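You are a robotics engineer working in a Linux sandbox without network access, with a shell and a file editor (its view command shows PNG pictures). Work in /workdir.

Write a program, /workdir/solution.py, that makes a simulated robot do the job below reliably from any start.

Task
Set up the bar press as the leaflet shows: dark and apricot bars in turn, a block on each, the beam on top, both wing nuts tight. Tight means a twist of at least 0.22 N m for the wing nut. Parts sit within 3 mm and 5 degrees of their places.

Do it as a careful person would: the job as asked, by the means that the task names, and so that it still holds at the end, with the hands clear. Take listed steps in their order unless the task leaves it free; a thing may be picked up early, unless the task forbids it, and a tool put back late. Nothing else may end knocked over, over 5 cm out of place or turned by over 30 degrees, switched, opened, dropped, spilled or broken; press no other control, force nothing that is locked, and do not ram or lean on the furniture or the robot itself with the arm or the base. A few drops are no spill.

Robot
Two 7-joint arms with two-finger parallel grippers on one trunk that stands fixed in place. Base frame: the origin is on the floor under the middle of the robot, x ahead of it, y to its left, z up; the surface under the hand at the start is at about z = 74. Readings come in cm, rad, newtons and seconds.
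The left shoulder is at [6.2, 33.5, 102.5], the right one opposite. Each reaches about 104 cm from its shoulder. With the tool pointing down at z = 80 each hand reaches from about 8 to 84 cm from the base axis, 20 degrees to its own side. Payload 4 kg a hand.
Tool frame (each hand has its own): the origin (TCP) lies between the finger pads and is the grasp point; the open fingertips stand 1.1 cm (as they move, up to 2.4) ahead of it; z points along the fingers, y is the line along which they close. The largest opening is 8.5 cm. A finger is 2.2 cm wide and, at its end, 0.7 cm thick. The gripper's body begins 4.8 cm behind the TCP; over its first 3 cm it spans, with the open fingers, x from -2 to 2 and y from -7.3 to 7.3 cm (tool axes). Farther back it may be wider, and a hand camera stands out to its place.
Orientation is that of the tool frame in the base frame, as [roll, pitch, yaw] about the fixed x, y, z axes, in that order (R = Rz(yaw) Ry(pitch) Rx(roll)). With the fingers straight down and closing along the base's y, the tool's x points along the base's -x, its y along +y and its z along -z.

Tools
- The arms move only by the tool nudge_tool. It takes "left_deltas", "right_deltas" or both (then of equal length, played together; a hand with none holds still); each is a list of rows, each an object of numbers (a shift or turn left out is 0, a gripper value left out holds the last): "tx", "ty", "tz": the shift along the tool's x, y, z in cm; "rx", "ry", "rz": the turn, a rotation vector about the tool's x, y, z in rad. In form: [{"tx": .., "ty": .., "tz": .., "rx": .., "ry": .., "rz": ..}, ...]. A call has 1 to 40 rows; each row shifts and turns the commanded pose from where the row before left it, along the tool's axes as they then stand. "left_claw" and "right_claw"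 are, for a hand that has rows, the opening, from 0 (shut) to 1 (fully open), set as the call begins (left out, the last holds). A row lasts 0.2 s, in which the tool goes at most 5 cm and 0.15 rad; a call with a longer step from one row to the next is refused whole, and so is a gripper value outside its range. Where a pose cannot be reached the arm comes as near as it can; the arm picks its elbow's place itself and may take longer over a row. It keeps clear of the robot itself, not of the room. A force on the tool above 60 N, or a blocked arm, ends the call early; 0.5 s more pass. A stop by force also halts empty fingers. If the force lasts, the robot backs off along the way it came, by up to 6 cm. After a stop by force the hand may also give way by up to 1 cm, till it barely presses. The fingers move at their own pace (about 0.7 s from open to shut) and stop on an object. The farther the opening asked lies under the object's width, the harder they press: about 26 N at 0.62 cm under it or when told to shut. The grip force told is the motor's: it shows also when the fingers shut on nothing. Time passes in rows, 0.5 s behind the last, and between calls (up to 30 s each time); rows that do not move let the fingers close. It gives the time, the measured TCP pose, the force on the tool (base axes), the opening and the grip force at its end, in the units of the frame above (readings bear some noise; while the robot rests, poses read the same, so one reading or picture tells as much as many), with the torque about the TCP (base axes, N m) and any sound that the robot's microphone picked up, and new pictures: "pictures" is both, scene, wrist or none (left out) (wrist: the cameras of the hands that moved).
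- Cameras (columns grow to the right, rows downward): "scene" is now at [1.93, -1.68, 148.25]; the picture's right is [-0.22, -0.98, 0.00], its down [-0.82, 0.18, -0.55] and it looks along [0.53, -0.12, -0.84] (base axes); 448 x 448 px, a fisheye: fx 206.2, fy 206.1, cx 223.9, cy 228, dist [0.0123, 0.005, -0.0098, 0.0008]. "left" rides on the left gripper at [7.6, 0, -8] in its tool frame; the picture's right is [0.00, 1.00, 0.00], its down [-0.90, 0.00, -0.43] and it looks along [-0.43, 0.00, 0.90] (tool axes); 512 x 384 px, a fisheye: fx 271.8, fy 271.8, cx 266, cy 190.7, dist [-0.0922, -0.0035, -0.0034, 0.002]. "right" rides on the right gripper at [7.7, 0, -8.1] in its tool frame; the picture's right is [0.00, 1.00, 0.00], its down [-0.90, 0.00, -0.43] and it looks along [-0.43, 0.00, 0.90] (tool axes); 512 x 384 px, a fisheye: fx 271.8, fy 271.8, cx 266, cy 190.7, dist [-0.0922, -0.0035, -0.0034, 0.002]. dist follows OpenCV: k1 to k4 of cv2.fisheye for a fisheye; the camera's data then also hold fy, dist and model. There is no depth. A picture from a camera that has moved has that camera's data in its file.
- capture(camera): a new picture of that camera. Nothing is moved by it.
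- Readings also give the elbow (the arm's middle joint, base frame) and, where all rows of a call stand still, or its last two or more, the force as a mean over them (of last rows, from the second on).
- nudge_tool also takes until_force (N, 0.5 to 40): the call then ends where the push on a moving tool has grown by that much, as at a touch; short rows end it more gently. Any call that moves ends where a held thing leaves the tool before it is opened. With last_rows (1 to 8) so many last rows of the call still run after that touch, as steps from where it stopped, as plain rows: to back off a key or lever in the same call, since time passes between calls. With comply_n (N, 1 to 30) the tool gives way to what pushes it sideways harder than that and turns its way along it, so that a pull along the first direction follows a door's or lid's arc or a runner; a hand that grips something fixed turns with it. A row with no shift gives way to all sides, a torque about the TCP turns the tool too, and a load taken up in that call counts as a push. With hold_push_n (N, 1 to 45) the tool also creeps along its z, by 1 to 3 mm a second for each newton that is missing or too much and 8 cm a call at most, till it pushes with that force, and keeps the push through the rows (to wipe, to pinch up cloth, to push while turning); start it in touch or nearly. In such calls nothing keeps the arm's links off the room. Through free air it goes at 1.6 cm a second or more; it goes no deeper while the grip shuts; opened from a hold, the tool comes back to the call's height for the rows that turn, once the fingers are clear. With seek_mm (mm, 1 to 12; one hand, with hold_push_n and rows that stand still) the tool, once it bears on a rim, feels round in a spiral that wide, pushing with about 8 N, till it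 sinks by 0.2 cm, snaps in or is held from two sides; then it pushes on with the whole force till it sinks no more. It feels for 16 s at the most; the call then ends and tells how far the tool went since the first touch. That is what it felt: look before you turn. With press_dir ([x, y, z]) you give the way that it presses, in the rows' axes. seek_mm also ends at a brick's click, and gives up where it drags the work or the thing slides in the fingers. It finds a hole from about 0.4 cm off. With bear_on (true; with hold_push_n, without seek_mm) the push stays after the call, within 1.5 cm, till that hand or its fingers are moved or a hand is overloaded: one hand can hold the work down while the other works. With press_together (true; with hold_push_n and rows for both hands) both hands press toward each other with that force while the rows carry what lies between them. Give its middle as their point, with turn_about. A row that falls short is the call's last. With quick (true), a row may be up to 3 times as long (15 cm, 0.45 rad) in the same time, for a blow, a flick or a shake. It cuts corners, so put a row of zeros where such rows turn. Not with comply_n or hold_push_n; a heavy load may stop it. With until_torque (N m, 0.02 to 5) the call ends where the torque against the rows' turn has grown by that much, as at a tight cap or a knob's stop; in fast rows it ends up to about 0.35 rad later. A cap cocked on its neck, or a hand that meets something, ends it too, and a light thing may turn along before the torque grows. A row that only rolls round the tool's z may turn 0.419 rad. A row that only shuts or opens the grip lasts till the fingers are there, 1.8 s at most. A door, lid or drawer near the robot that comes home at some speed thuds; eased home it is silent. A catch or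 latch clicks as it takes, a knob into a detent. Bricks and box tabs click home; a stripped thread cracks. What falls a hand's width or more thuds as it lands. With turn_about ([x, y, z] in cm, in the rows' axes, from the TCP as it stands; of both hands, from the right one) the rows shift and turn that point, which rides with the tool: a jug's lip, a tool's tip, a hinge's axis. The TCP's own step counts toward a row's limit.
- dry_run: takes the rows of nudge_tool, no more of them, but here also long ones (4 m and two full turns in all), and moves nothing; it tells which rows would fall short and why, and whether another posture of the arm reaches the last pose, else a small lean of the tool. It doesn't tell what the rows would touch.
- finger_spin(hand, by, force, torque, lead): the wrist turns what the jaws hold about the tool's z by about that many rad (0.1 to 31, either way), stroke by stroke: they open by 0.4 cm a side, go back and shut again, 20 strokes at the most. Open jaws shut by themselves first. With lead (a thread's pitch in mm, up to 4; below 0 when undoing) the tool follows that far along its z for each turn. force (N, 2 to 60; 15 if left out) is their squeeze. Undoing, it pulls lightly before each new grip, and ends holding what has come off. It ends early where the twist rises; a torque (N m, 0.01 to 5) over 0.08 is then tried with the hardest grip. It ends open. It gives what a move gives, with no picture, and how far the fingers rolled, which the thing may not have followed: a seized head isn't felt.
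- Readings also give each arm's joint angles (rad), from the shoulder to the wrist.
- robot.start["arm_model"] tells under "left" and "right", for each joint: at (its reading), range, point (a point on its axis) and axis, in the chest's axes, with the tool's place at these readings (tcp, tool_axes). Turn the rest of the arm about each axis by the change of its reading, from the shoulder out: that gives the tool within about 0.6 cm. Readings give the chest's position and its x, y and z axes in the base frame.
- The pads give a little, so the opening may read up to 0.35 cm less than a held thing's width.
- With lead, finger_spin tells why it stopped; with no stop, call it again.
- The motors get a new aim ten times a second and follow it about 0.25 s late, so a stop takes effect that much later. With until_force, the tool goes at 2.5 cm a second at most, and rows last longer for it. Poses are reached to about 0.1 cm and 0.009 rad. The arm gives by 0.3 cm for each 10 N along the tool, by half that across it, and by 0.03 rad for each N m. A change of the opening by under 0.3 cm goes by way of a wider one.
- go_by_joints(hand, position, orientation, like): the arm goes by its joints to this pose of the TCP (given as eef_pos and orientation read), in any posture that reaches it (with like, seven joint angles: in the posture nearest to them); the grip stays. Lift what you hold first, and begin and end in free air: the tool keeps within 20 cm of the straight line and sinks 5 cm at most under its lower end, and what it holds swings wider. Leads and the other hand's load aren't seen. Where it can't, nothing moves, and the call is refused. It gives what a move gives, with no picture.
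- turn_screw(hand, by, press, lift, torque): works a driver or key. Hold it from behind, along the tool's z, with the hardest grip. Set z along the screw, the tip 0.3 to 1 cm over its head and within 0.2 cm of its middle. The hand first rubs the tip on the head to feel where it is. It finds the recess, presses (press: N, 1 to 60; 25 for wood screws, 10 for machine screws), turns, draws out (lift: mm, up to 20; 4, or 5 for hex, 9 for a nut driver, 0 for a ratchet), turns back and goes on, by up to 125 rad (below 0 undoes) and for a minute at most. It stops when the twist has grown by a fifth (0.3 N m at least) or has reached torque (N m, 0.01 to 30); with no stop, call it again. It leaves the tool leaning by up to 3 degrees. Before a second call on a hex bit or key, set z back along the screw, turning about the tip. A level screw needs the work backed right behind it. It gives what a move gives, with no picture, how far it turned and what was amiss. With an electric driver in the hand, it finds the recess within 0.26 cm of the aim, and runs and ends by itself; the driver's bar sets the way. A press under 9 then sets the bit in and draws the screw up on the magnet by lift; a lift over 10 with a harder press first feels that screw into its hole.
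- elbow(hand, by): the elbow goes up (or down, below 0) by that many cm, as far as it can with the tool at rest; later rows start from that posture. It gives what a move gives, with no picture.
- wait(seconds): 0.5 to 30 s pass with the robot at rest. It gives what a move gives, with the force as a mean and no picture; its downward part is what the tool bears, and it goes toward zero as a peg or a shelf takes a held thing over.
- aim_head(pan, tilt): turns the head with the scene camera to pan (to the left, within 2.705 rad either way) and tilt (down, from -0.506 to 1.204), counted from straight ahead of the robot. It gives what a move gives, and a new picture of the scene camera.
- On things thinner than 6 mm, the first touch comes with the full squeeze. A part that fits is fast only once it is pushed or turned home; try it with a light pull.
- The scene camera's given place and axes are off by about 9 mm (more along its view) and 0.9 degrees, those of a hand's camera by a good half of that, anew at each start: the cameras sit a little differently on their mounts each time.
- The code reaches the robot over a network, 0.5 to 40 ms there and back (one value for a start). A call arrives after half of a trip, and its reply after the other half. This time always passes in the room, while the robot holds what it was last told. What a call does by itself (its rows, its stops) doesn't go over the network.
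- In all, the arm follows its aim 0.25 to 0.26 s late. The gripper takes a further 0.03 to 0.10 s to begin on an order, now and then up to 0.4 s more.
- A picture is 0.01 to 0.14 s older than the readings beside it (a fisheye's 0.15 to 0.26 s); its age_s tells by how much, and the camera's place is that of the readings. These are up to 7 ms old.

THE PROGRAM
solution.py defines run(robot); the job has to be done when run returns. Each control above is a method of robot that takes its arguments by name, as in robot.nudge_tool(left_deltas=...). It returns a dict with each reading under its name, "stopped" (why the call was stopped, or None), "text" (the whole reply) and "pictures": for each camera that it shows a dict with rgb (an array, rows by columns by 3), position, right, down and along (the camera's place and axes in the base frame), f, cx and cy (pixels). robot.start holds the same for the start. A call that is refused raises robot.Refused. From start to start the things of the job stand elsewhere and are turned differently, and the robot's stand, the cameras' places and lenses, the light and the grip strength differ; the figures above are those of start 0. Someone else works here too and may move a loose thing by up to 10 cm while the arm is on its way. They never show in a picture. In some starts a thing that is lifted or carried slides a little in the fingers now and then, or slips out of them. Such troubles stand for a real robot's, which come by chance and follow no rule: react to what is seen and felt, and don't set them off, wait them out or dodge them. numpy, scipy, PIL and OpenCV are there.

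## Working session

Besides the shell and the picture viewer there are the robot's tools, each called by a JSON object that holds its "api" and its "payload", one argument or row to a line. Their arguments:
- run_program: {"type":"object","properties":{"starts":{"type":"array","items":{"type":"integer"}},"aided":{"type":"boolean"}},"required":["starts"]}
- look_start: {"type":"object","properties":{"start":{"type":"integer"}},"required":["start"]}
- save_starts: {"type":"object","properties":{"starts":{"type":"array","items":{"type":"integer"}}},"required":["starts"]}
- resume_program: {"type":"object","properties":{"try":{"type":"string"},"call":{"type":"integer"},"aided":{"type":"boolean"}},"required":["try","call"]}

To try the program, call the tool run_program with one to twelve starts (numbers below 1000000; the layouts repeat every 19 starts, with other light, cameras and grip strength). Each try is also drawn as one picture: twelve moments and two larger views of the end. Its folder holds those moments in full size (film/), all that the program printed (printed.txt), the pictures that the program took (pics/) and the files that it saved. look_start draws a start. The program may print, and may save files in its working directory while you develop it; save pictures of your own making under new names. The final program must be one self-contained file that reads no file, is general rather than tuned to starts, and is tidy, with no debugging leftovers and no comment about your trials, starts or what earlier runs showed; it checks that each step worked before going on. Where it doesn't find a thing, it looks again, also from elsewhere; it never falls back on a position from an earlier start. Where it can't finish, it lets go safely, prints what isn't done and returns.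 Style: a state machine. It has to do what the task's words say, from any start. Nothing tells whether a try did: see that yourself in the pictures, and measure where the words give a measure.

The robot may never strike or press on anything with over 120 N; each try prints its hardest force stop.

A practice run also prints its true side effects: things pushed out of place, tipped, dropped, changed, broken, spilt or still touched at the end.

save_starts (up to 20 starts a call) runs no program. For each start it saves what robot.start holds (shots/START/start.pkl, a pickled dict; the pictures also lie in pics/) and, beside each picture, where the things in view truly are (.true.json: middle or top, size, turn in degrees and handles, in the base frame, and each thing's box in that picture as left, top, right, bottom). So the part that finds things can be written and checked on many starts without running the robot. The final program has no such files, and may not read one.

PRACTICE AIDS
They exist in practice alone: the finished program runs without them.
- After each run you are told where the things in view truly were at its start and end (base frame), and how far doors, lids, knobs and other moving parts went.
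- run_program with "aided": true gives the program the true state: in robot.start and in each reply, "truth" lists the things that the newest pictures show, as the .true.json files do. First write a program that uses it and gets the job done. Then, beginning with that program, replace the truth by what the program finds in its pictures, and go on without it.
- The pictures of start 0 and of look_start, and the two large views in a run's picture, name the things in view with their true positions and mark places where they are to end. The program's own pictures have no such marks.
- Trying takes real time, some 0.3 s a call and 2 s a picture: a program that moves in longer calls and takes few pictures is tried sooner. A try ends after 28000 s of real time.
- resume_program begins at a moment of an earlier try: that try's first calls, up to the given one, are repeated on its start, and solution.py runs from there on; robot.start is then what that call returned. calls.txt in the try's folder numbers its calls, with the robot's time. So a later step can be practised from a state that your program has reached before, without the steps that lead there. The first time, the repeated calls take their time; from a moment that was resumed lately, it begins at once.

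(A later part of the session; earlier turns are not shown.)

```bash
cd /workdir; cat src/g_plan.py; sed -n 1,210p src/h_job.py
```

```text
# ---------------------------------------------------------------- planning

HAND_GAP = 0.6
STAND_OFF = 12.0
HOVER = 3.5


def attitude_of(thing):
    """How the thing is tilted, whichever way it faces."""
    return turn(z=-heading(thing.pose)) @ shift(*-thing.pose[:3, 3]) @ thing.pose


class Planner(Cell):
    """Works out how `part` gets to `place`: which hand takes it how, and where to."""

    def __init__(self, robot):
        super().__init__(robot)
        self.base = self.place = self.part = self.transfer = None
        self.failures, self.drags = Counter(), []

    def strain(self, hand, pose):
        """How awkward a pose is for the arm; infinite if it is out of reach."""
        spare, lean = self.arms.kinematics[hand].spare(pose), np.arccos(min(1, -pose[2, 2]))
        return lean + lean ** 2 + 2 * max(0, 0.4 - spare) if spare > 0 else np.inf

    def is_held(self, part):
        return part is self.part and bool(self.loads)

    def holds(self, part, choices, hands=HANDS):
        """The hands and those of the grips that reach the part, each with its cost; the easiest come first."""
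        if self.is_held(part):
            (hand, load), = self.loads.items()
            grip = Grip(inverse(load.pose), self.transfer.grip.width, 0.0)
            suits = grip.width == choices[0].width and (part.shape is not NUT or load.pose[2, 2] < -0.998)
            return [(hand, grip, 0.0)] if suits or choices is not FITTING_GRIPS[part.shape] else []
        found = []
        for grip in choices:
            tool = grip.on(part)
            if tool[2, 2] < -0.4 and lowest(grip.hand(grip.play), tool) > TABLE_Z - 0.1:
                found += [(hand, grip, grip.cost + self.strain(hand, tool) + self.failures[hand, grip]) for hand in hands]
        return sorted((hold for hold in found if hold[2] < np.inf), key=lambda hold: hold[2])

    def has_room(self, part, grip, giver=None):
        """Whether the open hand can come in round the part, also beside a hand that gives it."""
        hand, tool = grip.hand(grip.play), grip.on(part)
        things = self.apart_from(part) + [part]
        if giver:
            taker, far = other_hand(giver.name), tool @ shift(z=-STAND_OFF)
            if (SIDES[taker] * (giver.pose - tool)[1, 2] < 0.3 or self.strain(taker, far) == np.inf
                    or any(clearance(hand, tool @ shift(z=-back), [giver]) < HAND_GAP for back in (0, 3, 6))):
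                return False
        return self.is_held(part) or all(
            clearance(hand, shift(z=0.1) @ tool @ shift(z=-back), things) > min(0.1, grip.play - 0.2) for back in (0, HOVER))

    def plan(self, part, choices, goals, purpose, giver=None, rise=3.0, drop=0.0):
        """The easiest transfer of the part to one of the goals in which the hand touches nothing else, or None.

        The hand has to reach `rise` above the goal, and may let go up to `drop` above it.
        """
        best, goals = None, np.array(goals).reshape(-1, 4, 4)
        for hand, grip, cost in self.holds(part, choices, [other_hand(giver.name)] if giver else HANDS):
            limit, ends = best.cost if best else np.inf, goals @ grip.pose
            if cost >= limit:
                break
            heights = (ends[:, 2, :3] @ grip.hand(0.25).corners.T).min(1) + ends[:, 2, 3]
            likely = np.flatnonzero((ends[:, 2, 2] < -0.3) & (heights > MAT_Z + 0.1))
            if not len(likely) or not self.has_room(part, grip, giver):
                continue
            totals = sorted((cost + self.strain(hand, shift(z=rise) @ ends[k]), k) for k in likely)
            options = (Transfer(part, hand, grip, shift(z=height) @ goals[k], total, purpose)
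                       for total, k in totals if total < limit for height in np.arange(drop * 0.8, drop + 0.01, 0.1))
            best = next((option for option in options
                         if clearance(grip.hand(0.25), option.goal @ grip.pose, self.apart_from(part)) > 0.1), best)
        return best

    def plan_fitting(self, part, giver=None):
        seat = self.base.pose @ self.place.seat
        goals = same_poses(part.shape, seat)
        if part.shape is NUT:  # a far stud is reached with the hand leaning a little
            leans = [turn(*lean * unit(np.cross(seat[:3, 3] - arm.shoulder, (0, 0, 1))))
                     for arm in self.arms.kinematics.values() for lean in (0, 0.04, 0.07, 0.1)]
            goals = [shift(*seat[:3, 3]) @ lean @ turn(z=yaw) for lean in leans for yaw in np.arange(0, 2 * np.pi, np.pi / 3)]
        return self.plan(part, FITTING_GRIPS[part.shape], goals, "fit", giver, self.place.entry + 1, self.place.drop)

    def free_poses(self, part):
        """Upright poses for the part on clear spots of the mat; roomy ones that both hands reach come first."""
        others = [thing for thing in self.apart_from(part) if thing.name not in ("table", "mat")]
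        spots = apply(self.named("mat")[0].pose, level_grid(((-37.5, 37.5), (-13.5, 13.5)), 3, 0).reshape(-1, 3))
        room = np.min([thing.distance(spots, plumb=True) for thing in others], axis=0).clip(max=9)
        reaches = [np.linalg.norm((spots - arm.shoulder)[:, :2], axis=1) for arm in self.arms.kinematics.values()]
        awkward = sum(np.maximum(np.abs(reach - 48) - 12, 0) for reach in reaches)
        poses = (shift(*spots[index]) @ turn(z=yaw) for index in np.argsort(0.3 * awkward - room)[:60]
                 for yaw in np.arange(0, np.pi, np.pi / 6))
        return list(itertools.islice((pose for pose in poses if clearance(part.shape, pose, others) > 2), 90))

    def handy_poses(self, part):
        """Free poses from which the part can be fitted."""
        with self.leaving_out(part):
            return list(itertools.islice((pose for pose in self.free_poses(part) if self.plan_fitting(replace(part, pose=pose))), 18))

    def plan_setting_down(self, part, spots, attitude, grip_set=ALL_GRIPS):
        goals = [goal for spot in spots for flip in (np.eye(4), HALF_TURN)
                 for goal in same_poses(part.shape, spot @ flip @ on_level(part.shape, attitude))]
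        return self.plan(part, grip_set[part.shape], goals, "set down")

    def offering(self, hand, roll, lean):
        """The pose in which a hand holds its load out toward the other hand, well over the mat."""
        x = max(42, self.named("mat")[0].middle[0] - 4)
        return shift(x, 0, 96) @ turn(x=-lean * SIDES[hand]) @ FINGERS_DOWN @ turn(z=roll)

    def can_offer(self, hand, tool, part):
        """Whether there is room for the hand and for the part that it holds out."""
        return self.is_free(hand, tool) and clearance(part.shape, part.pose, self.apart_from(self.part)) > 1

    def plan_handing_over(self, part, grip_set=ALL_GRIPS):
        """A transfer to the other hand, which can then fit the part."""
        holds, plans = (hold for hold in self.holds(part, grip_set[part.shape]) if self.has_room(part, hold[1])), []
        for hand, grip, cost in itertools.islice(holds, 150):
            if plans and cost > min(plan.cost for plan in plans) - 3.0:
                break
            for tool in (self.offering(hand, roll, lean) for roll in np.arange(0, 2 * np.pi, np.pi / 6) for lean in (0.8, 1.2)):
                offered = replace(part, pose=tool @ inverse(grip.pose))
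                onward = self.can_offer(hand, tool, offered) and self.plan_fitting(right_way_up(offered), Thing(hand, grip.hand(0.5), tool))
                if onward:
                    total = cost + self.strain(hand, tool) + onward.cost
                    plans.append(Transfer(part, hand, grip, offered.pose, total, "hand over", onward=onward))
        return min(plans, key=lambda plan: plan.cost, default=None)

    def plan_dragging(self, part, point, path, goal, yaws):
        """Shut fingertips that bear on a point of the part and follow the path, clear of all else; or None."""
        stops = np.cumsum([(0, 0, 0.3), *path], axis=0)
        options = []
        for hand, yaw, pitch in itertools.product(HANDS, yaws, (0, 0.3)):
            tool = tool_pose(point, yaw, pitch) @ shift(z=-fingertip_reach(0))
            cost = max(self.strain(hand, shift(*stop) @ tool) for stop in stops) + 3 * pitch
            options.append(Transfer(part, hand, Grip(inverse(part.pose) @ tool, 0.0, 0.0), goal, cost, "drag", path))
        return next((option for option in sorted(options, key=lambda option: option.cost) if option.cost < np.inf and all(
            clearance(hand_shape(0.0), shift(*stop) @ option.grip.on(part), self.apart_from(part)) > 0.1 for stop in stops)), None)

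    def plan_tipping(self, nut):
        """A nut that lies on its side is rolled onto its foot by the foot's upper rim, in an arc."""
        axis, up = nut.pose[:3, 2], np.array([0, 0, 1.0])
        back, rim = -unit(axis * (1, 1, 0)), nut.pose[:3, 3] + 0.83 * unit(up - axis[2] * axis)
        on_wings = float(axis[2] < -0.3)
        path = [-0.12 * up, on_wings * (back - 0.25 * up), 0.7 * back, 1.2 * back - 0.55 * up]
        yaw = np.arctan2(back[1], back[0]) + np.pi / 2
        goal = shift(*rim[:2] + (0.4 + on_wings) * back[:2], lowest(NUT, nut.pose)) @ turn(z=yaw)
        if abs(axis[2]) > 0.7 or clearance(NUT, shift(z=0.6) @ goal, self.apart_from(nut)) < 0.3:
            return None
        return self.plan_dragging(nut, rim, path, goal, (yaw, yaw + np.pi))

    def clearing_steps(self, part):
        """The level steps by which the part can slide, each with how awkward it would be to take from there.

        The part may brush against things, as long as its middle stays clear of them.
        """
        others = [thing for thing in self.things if highest(thing.shape, thing.pose) > lowest(part.shape, part.pose) + 0.3]

        def rooms(thing):
            return np.array([(clearance(thing.shape, thing.pose, [other]), other.distance(thing.middle[None])[0]) for other in others])

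        least = np.minimum(rooms(part), (0, 1.5)) - 0.1
        for way in (apply(turn(z=k * np.pi / 8), (1, 0, 0)) for k in range(16)):
            cost = 4 * sum(max(way @ earlier, 0) ** 2 for start, earlier in self.drags if np.linalg.norm(start - part.middle) < 1.5)
            for distance in np.arange(0.5, 21.1, 0.5):
                moved = replace(part, pose=shift(*distance * way) @ part.pose)
                room = rooms(moved)
                brushes, blocked = (room < least).any(0)
                if blocked:
                    break
                cost += 0.05 + 0.4 * brushes
                if distance in (1.5, 3, 6, 9, 12, 16, 21):
                    holds = self.holds(moved, ALL_GRIPS[part.shape])[:40]
                    ease = next((strain for _, grip, strain in holds if self.has_room(moved, replace(grip, play=1.1))), 6)
                    outside = np.abs(moved.middle[:2] - moved.middle[:2].clip(*(self.area + (6, -6)).T)).sum()
                    step_down = on_ground(part.middle, self.things)[2] - on_ground(moved.middle, self.things)[2]
                    yield cost + ease - 0.5 * room[:, 0].min() + outside + step_down + 0.5 * (distance < 2), distance * way

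    def plan_clearing(self, part):
        """Drags a part that cannot be taken where it lies to a better spot, by a way that was not tried from there."""
        points = []
        for share in (0, 0.6, -0.6):
            x, y, _ = part.middle + share * part.shape.high[0] * part.pose[:3, 0]
            plumb_line = np.linspace((x, y, highest(part.shape, part.pose)), (x, y, TABLE_Z), 300)
            points.append(plumb_line[np.argmax(part.distance(plumb_line) < 0.05)])
        with self.leaving_out(part):
            steps = [step for _, step in sorted(self.clearing_steps(part), key=lambda option: option[0])]
        plans = (self.plan_dragging(part, point, [(0, 0, -0.2)] + [step / 8] * 8, shift(*step) @ part.pose, np.arange(24) * np.pi / 12)
                 for step in steps for point in points)
        return next(filter(None, plans), None)

    def plan_prising(self, part, spots):
        """Takes a part that lies in a narrow spot with the fingers barely open."""
        return self.plan_handing_over(part, TIGHT_GRIPS) or self.plan_setting_down(part, spots, attitude_of(part), TIGHT_GRIPS)

    def ways(self, part):
        """The ways to go on with a part, best first: fit it, stand it up, hand it over, or bring it to a handier spot."""
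        yield self.plan_fitting(part)
        if part.shape is NUT and not self.is_held(part):
            yield self.plan_tipping(part)
        spots, tipping = self.handy_poses(part), np.arctan2(part.shape.high[1], part.shape.middle[2])
        for tilt in (0, 0.3, -0.3, 0.45, -0.45):
            if abs(tilt) + 0.1 < tipping:
                yield self.plan_setting_down(part, spots, turn(x=tilt))
        if not self.is_held(part) or self.failures["hand over"] < 2:
            yield self.plan_handing_over(part)
        yield self.plan_setting_down(part, spots, attitude_of(part))
        for _ in range(0 if self.is_held(part) else 2):  # the last resorts take turns
            self.failures["last resort"] += 1
            yield self.plan_prising(part, spots) if self.failures["last resort"] % 2 else self.plan_clearing(part)

    def make_plan(self):
        transfer = next(filter(None, self.ways(self.part)), None)
        if not transfer:
            raise Setback(f"there is no way to take the {self.part.name}")
        self.transfer = transfer
        log("  plan", transfer.purpose, transfer.hand, transfer.grip.width, transfer.cost, "at", self.part.middle, "tilt", np.degrees(np.arccos(self.part.pose[2, 2].clip(-1, 1))), "grip", transfer.grip.pose[:3, 3], transfer.grip.pose[:3, 2])
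# ---------------------------------------------------------------- the job

STOCK = {"wall": 2, "plate": 5, "beam": 1, "apricot bar": 2, "block": 4, "dark bar": 2, "nut": 2}
THREAD_PITCH = 0.125
TIGHT_TWIST = 0.34
FIRM_TWIST = 0.27
PATIENCE = 110


class Job(Planner):
    """The state machine: each state is a method that gives the next one.

    survey > calibrate > take_stock > choose > inspect > pick > align > insert > press_home > choose ... > finish.
    A nut goes align > start_nut > tighten. A part that lies awkwardly goes by set_down, hand_over or drag.
    A setback leads to recover, and from there to search, restock, examine, resight or give_up.
    """

    def __init__(self, robot):
        super().__init__(robot)
        self.places, self.views, self.put_off = places(), [], []
        self.origins, self.losses, self.phantoms, self.base_in_doubt = {}, [], [], False
        self.patience, self.setbacks, self.misses = PATIENCE, 0, 0

    def step(self, state):
        """Runs one state. Each state uses up some of the patience for the present place, a setback more."""
        self.patience -= 1
        try:
            if self.patience == 0:
                raise Setback("this takes too many tries")
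            return state()
        except (Setback, ArithmeticError, LookupError, ValueError) as setback:
            log("SETBACK", state.__name__, setback if isinstance(setback, Setback) else traceback.format_exc())
            print(f"Setback in {state.__name__}: {setback}.")
            self.setbacks += 1
            self.patience -= 5
            return self.recover if self.patience > -30 else None

    def open_places(self):
        return [place for place in self.places if place.part is None]

    def fitted(self):
        return [place.part for place in self.places if place.part]

    def loose(self, name):
        return [thing for thing in self.named(name) if thing not in self.fitted()]

    # ------------------------------------------------------------ looking about

    def survey(self):
        self.things = [TABLE, SHOULDER_BAR]
        self.arms.mounts.update(self.arms.given_mounts)
        self.views = self.sweep()
        self.base = self.find_one("base", WORK_AREA)
        self.base.pose = shift(*self.base.pose[:2, 3], MAT_Z + BASE_HEIGHT) @ turn(z=heading(self.base.pose) % np.pi)
        views = best_views(self.views, self.base, [], 12)
        fit(self.base, views, (20, 14, 10, 6), FIXED_HEIGHT, colour=golden, calibrate=HANDS)
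        fit(self.base, views, (4, 3, 2), FIXED_HEIGHT, calibrate=HANDS)
        behind = np.round(self.base.pose[:2, 3])[:, None] + ((6, 40), (-42, 42))
        self.things += find("leaflet", self.views, behind, self.things, 1)
        return self.calibrate

    def find_one(self, name, area):
        found = find(name, self.views, area, self.things, 1)
        if not found:
            raise Setback(f"the {name} is not to be seen")
        self.things += found
        return found[0]

    def calibrate(self):
        """Corrects the places of the hand cameras, till all their views of the base agree."""
        for hand in reversed(HANDS):
            self.views += self.look_round(self.base.pose[:3, 3], 27, [hand])
        views = best_views(self.views, self.base, [], 12)
        fit(self.base, views, (20, 14, 10, 6), colour=golden, calibrate=HANDS)
        fit(self.base, views, (4, 3), calibrate=HANDS)
        self.base.pose[2, 3] = MAT_Z + BASE_HEIGHT
        match = fit(self.base, views, (4, 3, 2, 2), ALL_FREE * (1, 1, 0, 1, 1, 1), calibrate=HANDS, axes=self.base.pose)
        log("calibrated", match, self.base.pose[:3, 3], heading(self.base.pose))
        if match < 0.7:
            raise Setback("the views of the base do not agree")
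        mat = self.find_one("mat", WORK_AREA)
        self.area = np.round(mat.middle[:2])[:, None] + ((-20, 42), (-64, 48))
        self.arms.kinematics["left"].leftmost = mat.middle[1] + ROOM_LEFT_OF_MAT
        self.things += find("tray", self.views, WORK_AREA, self.things, 1)
        return self.take_stock

    def take_stock(self):
        """Forgets the loose parts that the views do not show, and finds those that are missing."""
        for name, count in STOCK.items():
            for part in filter(self.is_gone, self.loose(name)):
                log("forgotten", name, part.middle)
                self.things.remove(part)
            self.things += find(name, self.views, self.area, self.things + self.phantoms, count - len(self.named(name)))
            log(name, [thing.middle.round(1).tolist() for thing in self.loose(name)])
            for part in self.loose(name)[:1] if KINDS[name].shape in RACKS else []:
                for rack in find_rack(part, self.views, self.things):
                    self.things = [thing for thing in self.things if thing.shape is not rack.shape] + [rack]
        return self.choose

    def is_gone(self, part):
        others = self.apart_from(part)
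        in_view = len(best_views(self.views, part, neighbours(part, others, 12))) > 1
        return in_view and refine(replace(part), self.views, others, FIXED_HEIGHT) < 0.6 * KINDS[part.name].least_match

    # ------------------------------------------------------------ fetching a part

    def choose(self):
        if not self.open_places():
            return self.finish
        if self.place is not self.open_places()[0]:
            self.place, self.part, self.transfer = self.open_places()[0], None, None
            self.patience, self.setbacks, self.phantoms, self.failures = PATIENCE, 0, [], Counter()
        name = self.place.name
        parts = [self.part] if self.part in self.things else self.loose(name)
        if not parts or self.misses and len(self.named(name)) < STOCK[name]:
            return self.search
        self.transfer = min(filter(None, map(self.plan_fitting, parts)), key=lambda plan: plan.cost, default=None)
        self.part, self.misses = self.transfer.thing if self.transfer else parts[0], 0
        return self.search if self.part in self.put_off else self.inspect

    def inspect(self):
        """Looks at the part from both sides, since it may have been moved, and plans how to take it."""
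        part, name = self.part, self.part.name
        target = self.origins[name] = part.middle
        hands, yaw = self.nearest_hands(target), 0.0
        if self.transfer:
            hand, tool = self.transfer.hand, self.transfer.grip.on(part)
            hands, yaw = (hand, other_hand(hand)), wrap(heading(tool) - self.arms.kinematics[hand].bearing(tool))
        poses = ((hand, self.vantage(hand, target, 17 + 1.3 * part.shape.high[0], (yaw, yaw / 2, 0), (0.26, 0.55, 0.8, 0, -0.3), side))
                 for hand in hands for side in (-8, 8, 0))
        self.views = [self.look_from(*pair) for pair in itertools.islice((pair for pair in poses if pair[1] is not None), 2)]
        self.things.remove(part)
        guesses = [replace(part)] + find(name, self.views, around(target, part.shape.high[0] + 5), self.things, 1)
        matches = [refine(guess, self.views, self.things, FIXED_HEIGHT) + 0.03 * rank for rank, guess in enumerate(guesses)]
        log("inspect", name, hands[0], np.array(matches), "moved by", guesses[np.argmax(matches)].middle - target)
        if max(matches) < 0.45:
            self.phantoms.append(part)
            raise Setback(f"the {name} is not where it was")
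        return self.go_for(guesses[np.argmax(matches)])

    def go_for(self, part):
        self.part = part
        self.things.append(part)
        if part.shape is WALL:
            turn_slots_right(part, self.views, neighbours(part, self.things, 12))
            refine(part, self.views, self.things, FIXED_HEIGHT)
        if self.can_wait(part):
            log("  put off")
            self.put_off.append(part)
            self.part = None
            return self.choose
        self.make_plan()
        return self.drag if self.transfer.purpose == "drag" else self.pick

    def can_wait(self, part):
        """An awkward part that lies clear of the press waits for the others of its kind, which makes room for it."""
        return (clearance(part.shape, part.pose, [self.base, *self.fitted()]) > 0.5
                and not self.plan_fitting(part) and any(map(self.plan_fitting, self.loose(part.name))))

    def drag(self):
        hand = self.transfer.hand
        self.drags.append((self.part.middle, unit((self.transfer.goal - self.part.pose)[:3, 3])))
        self.travel(hand, shift(z=0.7) @ self.transfer.grip.on(self.part), 0)
        if not self.feel(hand, (0, 0, -1.3), 2.5, 0.15):
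            raise Setback(f"the {self.part.name} is not where it was")
        pace = 0.12 if self.part.shape is NUT else 0.4
        self.arms.nudge({hand: [row for step in self.transfer.path for row in self.arms.steps(hand, step, pace)]}, until_force=20)
        log("  dragged", self.transfer.path[-1], self.arms.force(hand), self.arms.reading["stopped"] or "")
        self.part.pose = self.transfer.goal
        self.go(hand, [shift(z=3) @ self.arms.pose(hand)], speed=1)
        return self.search

    def pick(self):
        hand, grip, part = self.transfer.hand, self.transfer.grip, self.part
        roomy = part.shape is not PLATE and clearance(grip.hand(0.9), shift(z=0.1) @ grip.on(part), self.things) > 0.1
        self.travel(hand, grip.on(part) @ shift(z=-HOVER), grip.opening(0.7 if roomy else grip.play))
        view, = self.arms.look(hand)
        seen, others = replace(part), neighbours(part, self.things, 12)
        match = fit(seen, [view], (8, 4, 2), FIXED_HEIGHT, others)
        log("  hover", match, seen.middle - part.middle, roomy)
        if match < 0.3 or np.linalg.norm(seen.middle - part.middle) > 0.4:
            raise Setback(f"the {part.name} is not where it was")
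        fit(part, self.views + [view], (4, 2, 2), FIXED_HEIGHT, others)
        self.loads[hand] = self.grasp(hand, grip, part)
        self.things.remove(part)
        if part.shape is NUT and part.middle[2] > self.base.pose[2, 3] + SHOULDER_TOP and self.is_threaded():
            self.arms.roll(hand, max(0, 1.6 - self.arms.rolled(hand)), 0.12, until_torque=0.25)
            return self.tighten
        caught = self.feel(hand, (0, 0, HOVER), 12, 0.5)
        self.check_load()
        if caught:
            self.let_go(self.held(hand).pose, 0.45)
            raise Setback(f"the {part.name} is caught on something")
        return self.examine if self.transfer.purpose == "hand over" else self.onward()

    def grasp(self, hand, grip, part):
        """Goes in from just behind the part and shuts the fingers on it. Gives the part in the tool's frame.

        For a plate that is pinched by its edges, the fingertips go on till they touch what it lies on.
        """
        tool = grip.on(part)
        if part.shape is NUT or grip.width > 7 or grip.play < 0.4:
            self.arms.settle(hand, tool @ shift(z=-2.2), np.zeros(3))
        else:
            self.arms.move({hand: [tool @ shift(z=-2.2)]}, speed=0.5, until_force=6)
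        further, force, pace = (0.6, 3, 0.12) if part.shape is PLATE and grip.width > 1 else (0, 6, 0.4)
        self.feel(hand, ((tool - self.arms.pose(hand))[:3, 3] @ tool[:3, 2] + further) * tool[:3, 2], force, pace)
        log("  at grip", (inverse(tool) @ self.arms.pose(hand))[:3, 3], self.arms.force(hand), self.arms.reading["stopped"] or "")
        if (inverse(tool) @ self.arms.pose(hand))[2, 3] < -0.45:
            raise Setback(f"the fingers met something before the {part.name}")
```

```bash
cd /workdir; sed -n 211,630p src/h_job.py
```

```text
        self.arms.set_opening(hand, 0)
        log("  closed", (inverse(tool) @ self.arms.pose(hand))[:3, 3], self.arms.force(hand), self.arms.opening(hand), self.arms.reading[f"{hand}_gripper_force"])
        if not grip.spans(self.arms.opening(hand)):
            raise Setback(f"the {part.name} is not between the fingers")
        x, _, z = (inverse(self.arms.pose(hand)) @ tool)[:3, 3]
        return replace(part, pose=shift(x, 0, z) @ inverse(grip.pose))

    def onward(self):
        return {"fit": self.align, "set down": self.set_down, "hand over": self.hand_over}[self.transfer.purpose]

    def has_grip(self):
        return self.transfer.grip.spans(self.arms.opening(self.transfer.hand))

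    def check_load(self):
        if not self.has_grip():
            raise Setback(f"the {self.part.name} has slipped out of the fingers")

    def carry(self, goal):
        """Takes the load to a pose, with care over the last cm of the way down. Tells whether it got there freely."""
        hand = self.transfer.hand
        self.travel(hand, shift(z=2) @ goal)
        self.check_load()
        touched = self.feel(hand, (0, 0, -2), 4, 0.5)
        self.check_load()
        return not touched

    def let_go(self, pose, gap_each_side):
        """Opens the fingers and draws them back; the part is then taken to be at the pose."""
        hand = self.transfer.hand
        self.arms.set_opening(hand, self.transfer.grip.opening(gap_each_side))
        self.part = replace(self.loads.pop(hand), pose=pose)
        self.things.append(self.part)
        self.go(hand, [self.arms.pose(hand) @ shift(z=-3)], speed=1.5)

    def set_down(self):
        hand, goal = self.transfer.hand, self.transfer.goal
        self.carry(shift(z=-0.3) @ goal @ inverse(self.loads[hand].pose))
        log("  set down", (self.held(hand).pose - goal)[:3, 3], goal[:3, 3], goal[2, 2])
        self.let_go(goal, 0.7)
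        self.failures["hand over"] = 0
        return self.choose if self.patience > 0 else self.finish

    def examine(self):
        """The free hand sees how the part sits in the fingers, and the way on is planned for that."""
        hand, other = self.transfer.hand, other_hand(self.transfer.hand)
        load = self.loads[hand]
        offers = [self.offering(hand, roll, lean) for lean in (0.8, 0.4) for roll in (0, np.pi, np.pi / 2, -np.pi / 2)]
        self.travel(hand, max(offers, key=lambda tool: self.can_offer(hand, tool, replace(load, pose=tool @ load.pose))))
        views, held, fingers = self.arms.look(hand), self.held(hand), self.arms.body(hand)
        for yaws in ((1.5, 1.2, 0.9), (2.4, 2.1, 1.8)):
            pose = self.vantage(other, held.middle, 22, SIDES[other] * np.array(yaws), (0.8, 0.6), also=[held, fingers])
            if pose is not None:
                views.append(self.look_from(other, pose, alone=False))
        self.park(other)
        self.check_load()
        guesses = [replace(load, pose=fingers.pose @ shift(x, 0, z) @ turn(y=pitch) @ load.pose)
                   for x, z, pitch in itertools.product((0, -0.6, 0.6), (0, 0.6), (0, -0.15, 0.15))]
        matches = [fit(guess, views, (9, 6, 4, 2, 2), IN_FINGERS, [fingers], axes=fingers.pose) for guess in guesses]
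        if max(matches) > 0.4:
            held = guesses[np.argmax(matches)]
        log("examined", len(views), max(matches), (inverse(fingers.pose) @ held.pose @ inverse(load.pose))[:3, 3], rotation_vector(inverse(fingers.pose) @ held.pose @ inverse(load.pose)))
        if held.shape is WALL:
            turn_slots_right(held, views, [fingers])
        load.pose = min(same_poses(load.shape, inverse(fingers.pose) @ held.pose), key=lambda pose: round(pose[2, 2], 3))
        self.part = self.held(hand)
        self.make_plan()
        return self.onward()

    def hand_over(self):
        giver, taker = self.transfer.hand, other_hand(self.transfer.hand)
        self.travel(giver, self.transfer.goal @ self.transfer.grip.pose)
        self.check_load()
        onward, fingers = self.transfer.onward, self.arms.body(giver)
        part = replace(onward.thing, pose=self.held(giver).pose @ inverse(self.transfer.goal) @ onward.thing.pose)
        log("  taker", onward.cost, onward.grip.pose[:3, 3], onward.grip.pose[:3, 2], onward.grip.on(part)[:3, 2])
        self.travel(taker, onward.grip.on(part) @ shift(z=-STAND_OFF), onward.grip.opening(0.55), alone=False)
        self.go(taker, [onward.grip.on(part) @ shift(z=-HOVER)], speed=2, until_force=6)
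        match = fit(part, self.arms.look(taker), (6, 3, 2), ALL_FREE * 0.03, [fingers])
        log("  hover", match, part.middle - self.held(giver).middle)
        self.check_load()
        load = self.grasp(taker, onward.grip, part)
        self.arms.set_opening(giver, self.transfer.grip.opening(0.5))
        self.loads, self.transfer = {taker: load}, onward
        self.go(giver, [self.arms.pose(giver) @ shift(z=-STAND_OFF)], speed=1.5)
        self.check_load()
        return self.examine

    # ------------------------------------------------------------ fitting a part

    def seat(self):
        """The place in the base's frame. Plates, bars and blocks go by the walls, which have some play."""
        if self.place.name in ("wall", "beam", "nut"):
            return self.place.seat
        walls = [(inverse(self.base.pose) @ place.part.pose - place.seat)[:3, 3] for place in self.places[:2]]
        x, y, _ = np.mean(walls, axis=0)
        return shift(x, y) @ self.place.seat @ turn(z=(walls[1][0] - walls[0][0]) / (2 * GROOVE_Y))

    def tool_at(self, height, offset=np.eye(4)):
        """The tool's pose with its load that far above the seat, and offset in the base's axes."""
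        load, seat = self.loads[self.transfer.hand], self.seat()
        middle = shift(*seat[:3, 3])
        seats = same_poses(load.shape, self.base.pose @ shift(z=height) @ middle @ offset @ inverse(middle) @ seat)
        if load.shape is NUT:
            seats = [shift(*(seats[0] - self.transfer.goal)[:3, 3]) @ self.transfer.goal]
        return min(seats, key=lambda seat: gap(seat, self.transfer.goal)[1]) @ inverse(load.pose)

    def height(self):
        """How far the load is above its seat."""
        return self.held(self.transfer.hand).pose[2, 3] - (self.base.pose @ self.place.seat)[2, 3]

    def move_base(self, pose):
        for part in self.fitted():
            part.pose = pose @ inverse(self.base.pose) @ part.pose
        self.base.pose = pose

    def measure(self):
        """Fits the load, the base and its walls to a picture taken just above the place."""
        hand = self.transfer.hand
        view, = self.arms.look(hand)
        self.check_load()
        held, base = self.held(hand), replace(self.base)
        before = held.pose  # dev
        match = fit(held, [view], (6, 3, 2), np.array([0.01, 0.03, 0.01, 0, 0.001, 0.004]), axes=view.tool)
        log("  load", match, (inverse(view.tool) @ held.pose @ inverse(before) @ view.tool)[:3, 3] * 10, rotation_vector(inverse(view.tool) @ held.pose @ inverse(before) @ view.tool) * 1000)
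        if match < 0.33 and not self.setbacks and held.shape is not NUT:
            raise Setback(f"the {held.name} seems to have shifted in the fingers")
        self.loads[hand].pose = inverse(view.tool) @ held.pose
        match = fit(base, [view], (6, 3, 2), FIXED_HEIGHT * 0.03, self.fitted() + [held])
        log("  base", match, (inverse(self.base.pose) @ base.pose)[:3, 3] * 10, heading(inverse(self.base.pose) @ base.pose) * 1000)
        if match < 0.45:
            self.base_in_doubt = True
            raise Setback("the base is not where it was")
        self.move_base(base.pose)
        for place in self.places[:2]:
            if place.part:
                place.part.pose = self.base.pose @ place.seat
                others = [part for part in self.fitted() if part is not place.part] + [held, self.base]
                fit(place.part, [view], (4, 2, 2), FIXED_HEIGHT * 0.05, others)
                log("  wall", (inverse(self.base.pose @ place.seat) @ place.part.pose)[:3, 3] * 10, heading(inverse(self.base.pose @ place.seat) @ place.part.pose) * 1000)

    def align(self):
        if not self.carry(self.tool_at(self.place.entry + self.place.dip + 0.7, self.place.slant)):
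            raise Setback(f"the {self.part.name} met the press too early")
        return self.start_nut if self.place.name == "nut" else self.insert

    def enter(self):
        """Tries the spots round the place one by one, till the load sinks in."""
        hand, place = self.transfer.hand, self.place
        rim = place.entry + place.dip
        for count, (x, y) in enumerate(place.probes):
            if count % 3 == 0:
                self.measure()
            leading = self.seat()[:3, 3] + (WALL.high[0] * (place.name == "wall"), 0, 0)
            tip = apply(inverse(self.tool_at(0)) @ self.base.pose, leading)
            if self.arms.settle(hand, self.tool_at(rim + 0.3, shift(x, y) @ place.slant), tip):
                log_state(f"settled {x, y}")
                self.feel(hand, (0, 0, -0.8), 2.5, 0.15)
            log_state("entered")
            self.check_load()
            if self.height() < rim - 0.3:
                return
            if self.height() > rim + 0.2:
                raise Setback(f"the {place.name} met the press too early")
            self.arms.nudge({hand: self.arms.steps(hand, (0, 0, 0.5), 0.5)})
        raise Setback(f"the {place.name} does not go in")

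    def insert(self):
        place = self.place
        self.enter()
        if place.name == "wall":
            self.lower_wall()
        else:
            self.lower(self.transfer.goal[2, 3] - (self.base.pose @ place.seat)[2, 3] if place.drop else -0.3)
        self.let_go(self.base.pose @ self.seat(), 0.3)
        return self.press_home

    def lower(self, height):
        self.feel(self.transfer.hand, (0, 0, height - self.height()), 5, 0.2)
        log_state("seated")

    def lower_wall(self):
        """With one end in the groove, the wall slides to the groove's end, and is then set level, down and outward."""
        hand = self.transfer.hand
        for lift in (0, 0.25, 0.25):
            if lift:
                self.arms.nudge({hand: self.arms.steps(hand, (0, 0, lift), lift)})
            self.feel(hand, 0.7 * self.base.pose[:3, 0], 2.5, 0.1)
            log_state("slid")
            ahead = (self.held(hand).pose - self.tool_at(0) @ self.loads[hand].pose)[:3, 3]
            self.arms.move({hand: [shift(*ahead - (0, 0, 0.35)) @ self.tool_at(0)]}, speed=0.3, until_force=4)
            log_state("level")
            self.lower(-0.3)
            if self.height() < 0.25:
                break
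        if self.height() > self.place.entry - 0.3:
            raise Setback("the wall does not go down into its groove")
        self.feel(hand, 0.25 * (self.base.pose @ self.place.seat)[:3, 1], 2.0, 0.1)

    def press_home(self):
        """Presses on the part with shut fingers, and so feels whether it is at the right height."""
        hand, part = self.transfer.hand, self.part
        self.arms.set_opening(hand, 0)
        tips = np.array([(x, 0, fingertip_reach(0)) for x in (-1.1, 1.1)])
        top = apply(part.pose, (0, 0, part.shape.high[2]))[2]

        def standing():
            return apply(self.arms.pose(hand), tips)[:, 2].min() - top

        self.feel(hand, (0, 0, -standing() - 0.5), 5, 0.3)
        height = standing()
        log("  pressed", height)
        if abs(height) > 0.25:
            raise Setback(f"the {part.name} is not seated")
        self.place.part = part
        self.go(hand, [shift(z=3) @ self.arms.pose(hand)], speed=1.5)
        return self.choose

    # ------------------------------------------------------------ the nuts

    def start_nut(self):
        hand, arms = self.transfer.hand, self.arms
        arms.roll(hand, -2.5 - arms.rolled(hand))
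        self.transfer.goal = self.held(hand).pose
        self.measure()
        arms.settle(hand, self.tool_at(self.place.entry + 0.4), self.loads[hand].pose[:3, 3])
        log_state("settled")
        touched = self.feel(hand, (0, 0, -0.9), 2.5, 0.15)
        log_state("touched")
        self.check_load()
        if not touched or self.height() > self.place.entry + 0.25:
            raise Setback("the nut does not sit on the stud")
        arms.roll(hand, 4.1, 0.25, hold_push_n=3)
        log_state("turned")
        if not self.is_threaded():
            raise Setback("the nut's thread has not caught")
        return self.tighten

    def is_threaded(self):
        """Tries the nut with a light pull."""
        holds = self.feel(self.transfer.hand, (0, 0, 0.4), 3, 0.1)
        self.check_load()
        return holds

    def twist(self):
        """The torque with which the nut resists."""
        hand = self.transfer.hand
        return -self.arms.torque(hand) @ self.arms.pose(hand)[:3, 2]

    def tighten(self):
        """Half a turn a stroke, following the thread, until the twist is high, or stays firm as the base turns along."""
        hand, arms = self.transfer.hand, self.arms
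        height, turned, firm = self.height(), np.pi, 0
        self.part = self.held(hand)
        del self.loads[hand]
        for _ in range(30):
            sink = np.clip(height, 0, THREAD_PITCH * turned / (2 * np.pi))
            height -= sink
            arms.set_opening(hand, 5.4)
            back = np.pi if arms.rolled(hand) > 0 else 0
            arms.nudge({hand: [{"tz": sink}] + [{"rz": -back / 8}] * 8})
            arms.set_opening(hand, 0)
            self.check_load()
            before = arms.pose(hand)
            stopped = arms.roll(hand, np.pi, 0.4 if height > 0.25 else 0.12, until_torque=0.25)
            turned = abs(rotation_vector(inverse(before) @ arms.pose(hand))[2])
            log("  stroke", height, turned, bool(stopped), arms.opening(hand), arms.force(hand), arms.torque(hand), arms.joints(hand))
            for _ in range(10 if stopped or self.twist() > 0.12 else 0):
                arms.nudge({hand: [{"rz": 0.05}] + [{}] * 3})
                log("    twist", self.twist(), arms.opening(hand), arms.force(hand))
                firm += self.twist() > FIRM_TWIST
                if self.twist() > TIGHT_TWIST or firm > 5:
                    return self.leave_nut(height)
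        raise Setback("the nut does not get tight")

    def leave_nut(self, height):
        hand = self.transfer.hand
        if height > 0.45:
            raise Setback("the nut is stuck above the beam")
        self.arms.set_opening(hand, 5.4)
        self.place.part = replace(self.part, pose=self.base.pose @ self.place.seat)
        self.things.append(self.place.part)
        self.go(hand, [self.arms.pose(hand) @ shift(z=-4)], speed=1.5)
        return self.choose

    # ------------------------------------------------------------ setbacks and the end

    def back_away(self, hand):
        if hand in self.loads:
            goal = shift(z=3) @ self.arms.pose(hand)
        else:
            goal = self.arms.pose(hand) @ shift(z=-3)
            if self.arms.opening(hand) > 0.1:
                self.arms.set_opening(hand, self.arms.opening(hand) + 0.6)
        if self.arms.move({hand: [goal]}, speed=1.5):  # the first move after a slip ends at once
            self.go(hand, [goal], speed=1.5)

    def recover(self):
        """Backs away, and goes on from what the hands still hold."""
        self.arms.wait()
        if self.transfer:
            self.failures[self.transfer.hand, self.transfer.grip] += 0.5
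            self.failures[self.transfer.purpose] += 1
            if not self.loads and self.part in self.things:
                self.phantoms.append(replace(self.part))
        lost = self.loads and not self.has_grip()
        if lost:
            self.part, self.loads, self.misses = self.held(self.transfer.hand), {}, 0
            self.losses.append(self.part)
            log("lost at", self.part.middle)
        for hand in sorted(self.busy, key=lambda hand: (hand in self.loads, hand)):
            self.back_away(hand)
        if self.patience <= 0:
            return self.give_up
        if self.place is None:
            return self.survey
        if self.place.part:
            return self.choose
        if self.loads:
            return self.resight if self.base_in_doubt or self.setbacks % 3 == 2 else self.examine
        return self.restock if not lost and (self.setbacks % 4 == 3 or self.misses == 1) else self.search

    def sight_base(self, views):
        """Moves the base, with all that is fitted, to where the views show it."""
        guesses = [replace(self.base)] + find("base", views, around(self.base.middle, 26), self.named("mat"), 1)
        matches = [refine(guess, views, self.fitted(), FIXED_HEIGHT) for guess in guesses]
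        log("sight base", matches, [guess.middle - self.base.middle for guess in guesses])
        if max(matches) > 0.5:
            poses = same_poses(BASE, guesses[np.argmax(matches)].pose)
            self.move_base(min(poses, key=lambda pose: gap(pose, self.base.pose)[1]))
        self.base_in_doubt = False

    def resight(self):
        """The free hand sees anew where the base stands."""
        self.sight_base(self.look_round(self.base.pose[:3, 3], 27, [other_hand(self.transfer.hand)]))
        return self.examine

    def restock(self):
        for hand in HANDS:
            self.park(hand)
        self.views = self.sweep()
        self.sight_base(self.views)
        return self.take_stock

    def search_centre(self):
        """Where the part was last; after misses, where others of its kind were lost, and then round about those spots."""
        name = self.place.name
        leads = [self.part] * bool(self.part) + [part for part in self.losses[::-1] if part.name == name and part is not self.part]
        spots = [lead.middle for lead in leads] or [self.origins.get(name, self.base.middle)]
        ring, index = divmod(self.misses, len(spots))
        centre = spots[index] + apply(turn(z=2.4 * ring), (13 * min(ring, 1), 0, 0))
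        return np.r_[centre[:2].clip(*self.area.T), MAT_Z + 2.6]

    def search(self):
        """Looks for a part that may lie anyhow."""
        name, centre = self.place.name, self.search_centre()
        self.things, self.transfer = self.apart_from(self.part), None
        self.views = self.look_round(centre, 24, sides=SIX_SIDES)
        seats = {place: self.base.pose @ place.seat for place in self.open_places() if place.name == name}
        hints = [seat for seat in seats.values() if np.linalg.norm((seat[:3, 3] - centre)[:2]) < 10]
        if name == "nut":
            hints = [seat @ shift(z=z) @ turn(z=yaw) for seat in hints for z in (0.3, 0.9) for yaw in np.arange(0, np.pi, np.pi / 8)]
        hints += [thing.pose for thing in find(name, self.views, around(centre, 18), self.things, 1)]
        part = locate(name, self.views, centre, self.things, hints, self.phantoms)
        self.misses = 0 if part else self.misses + 1
        if not part:
            raise Setback(f"no {name} is to be seen")
        for place, seat in seats.items():
            seated = any(np.all(np.array(gap(pose, seat)) < (0.5, 0.15)) for pose in same_poses(part.shape, part.pose))
            if seated and name not in ("wall", "nut") and self.failures[place] < 2:
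                self.place, self.part = place, part
                return self.reach_seat
        return self.go_for(right_way_up(levelled(part)))

    def reach_seat(self):
        """Brings a hand over a part that has fallen into its place."""
        self.failures[self.place] += 1
        self.part.pose = self.base.pose @ self.seat()
        self.things.append(self.part)
        self.transfer = self.plan_fitting(replace(self.part, pose=shift(z=6) @ self.part.pose))
        if not self.transfer:
            raise Setback(f"no hand reaches the {self.part.name} in its place")
        self.travel(self.transfer.hand, self.transfer.goal @ self.transfer.grip.pose @ shift(z=-3), 0)
        return self.press_home

    def give_up(self):
        """Puts what the hand holds down on a clear spot of the mat, or else right where it is."""
        if not self.loads:
            return self.finish
        hand = self.transfer.hand
        self.part = self.held(hand)
        transfer = self.plan_setting_down(self.part, self.free_poses(self.part), attitude_of(self.part))
        if transfer and self.patience > -12:
            self.transfer = transfer
            return self.set_down
        self.feel(hand, (0, 0, TABLE_Z - lowest(self.part.shape, self.part.pose)), 4)
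        self.let_go(self.held(hand).pose, 0.5)
        return self.finish

    def finish(self):
        for hand in HANDS:
            self.park(hand)

    def report(self):
        missing = Counter(place.name for place in self.open_places())
        if missing:
            print("Not done: " + ", ".join(f"{count} x {name}" for name, count in missing.items()) + " not fitted.")
        else:
            print("The press is set up and both wing nuts are tight.")


def run(robot):
    job = Job(robot)
    state = job.survey
    while state:
        state = job.step(state)
    job.report()
```

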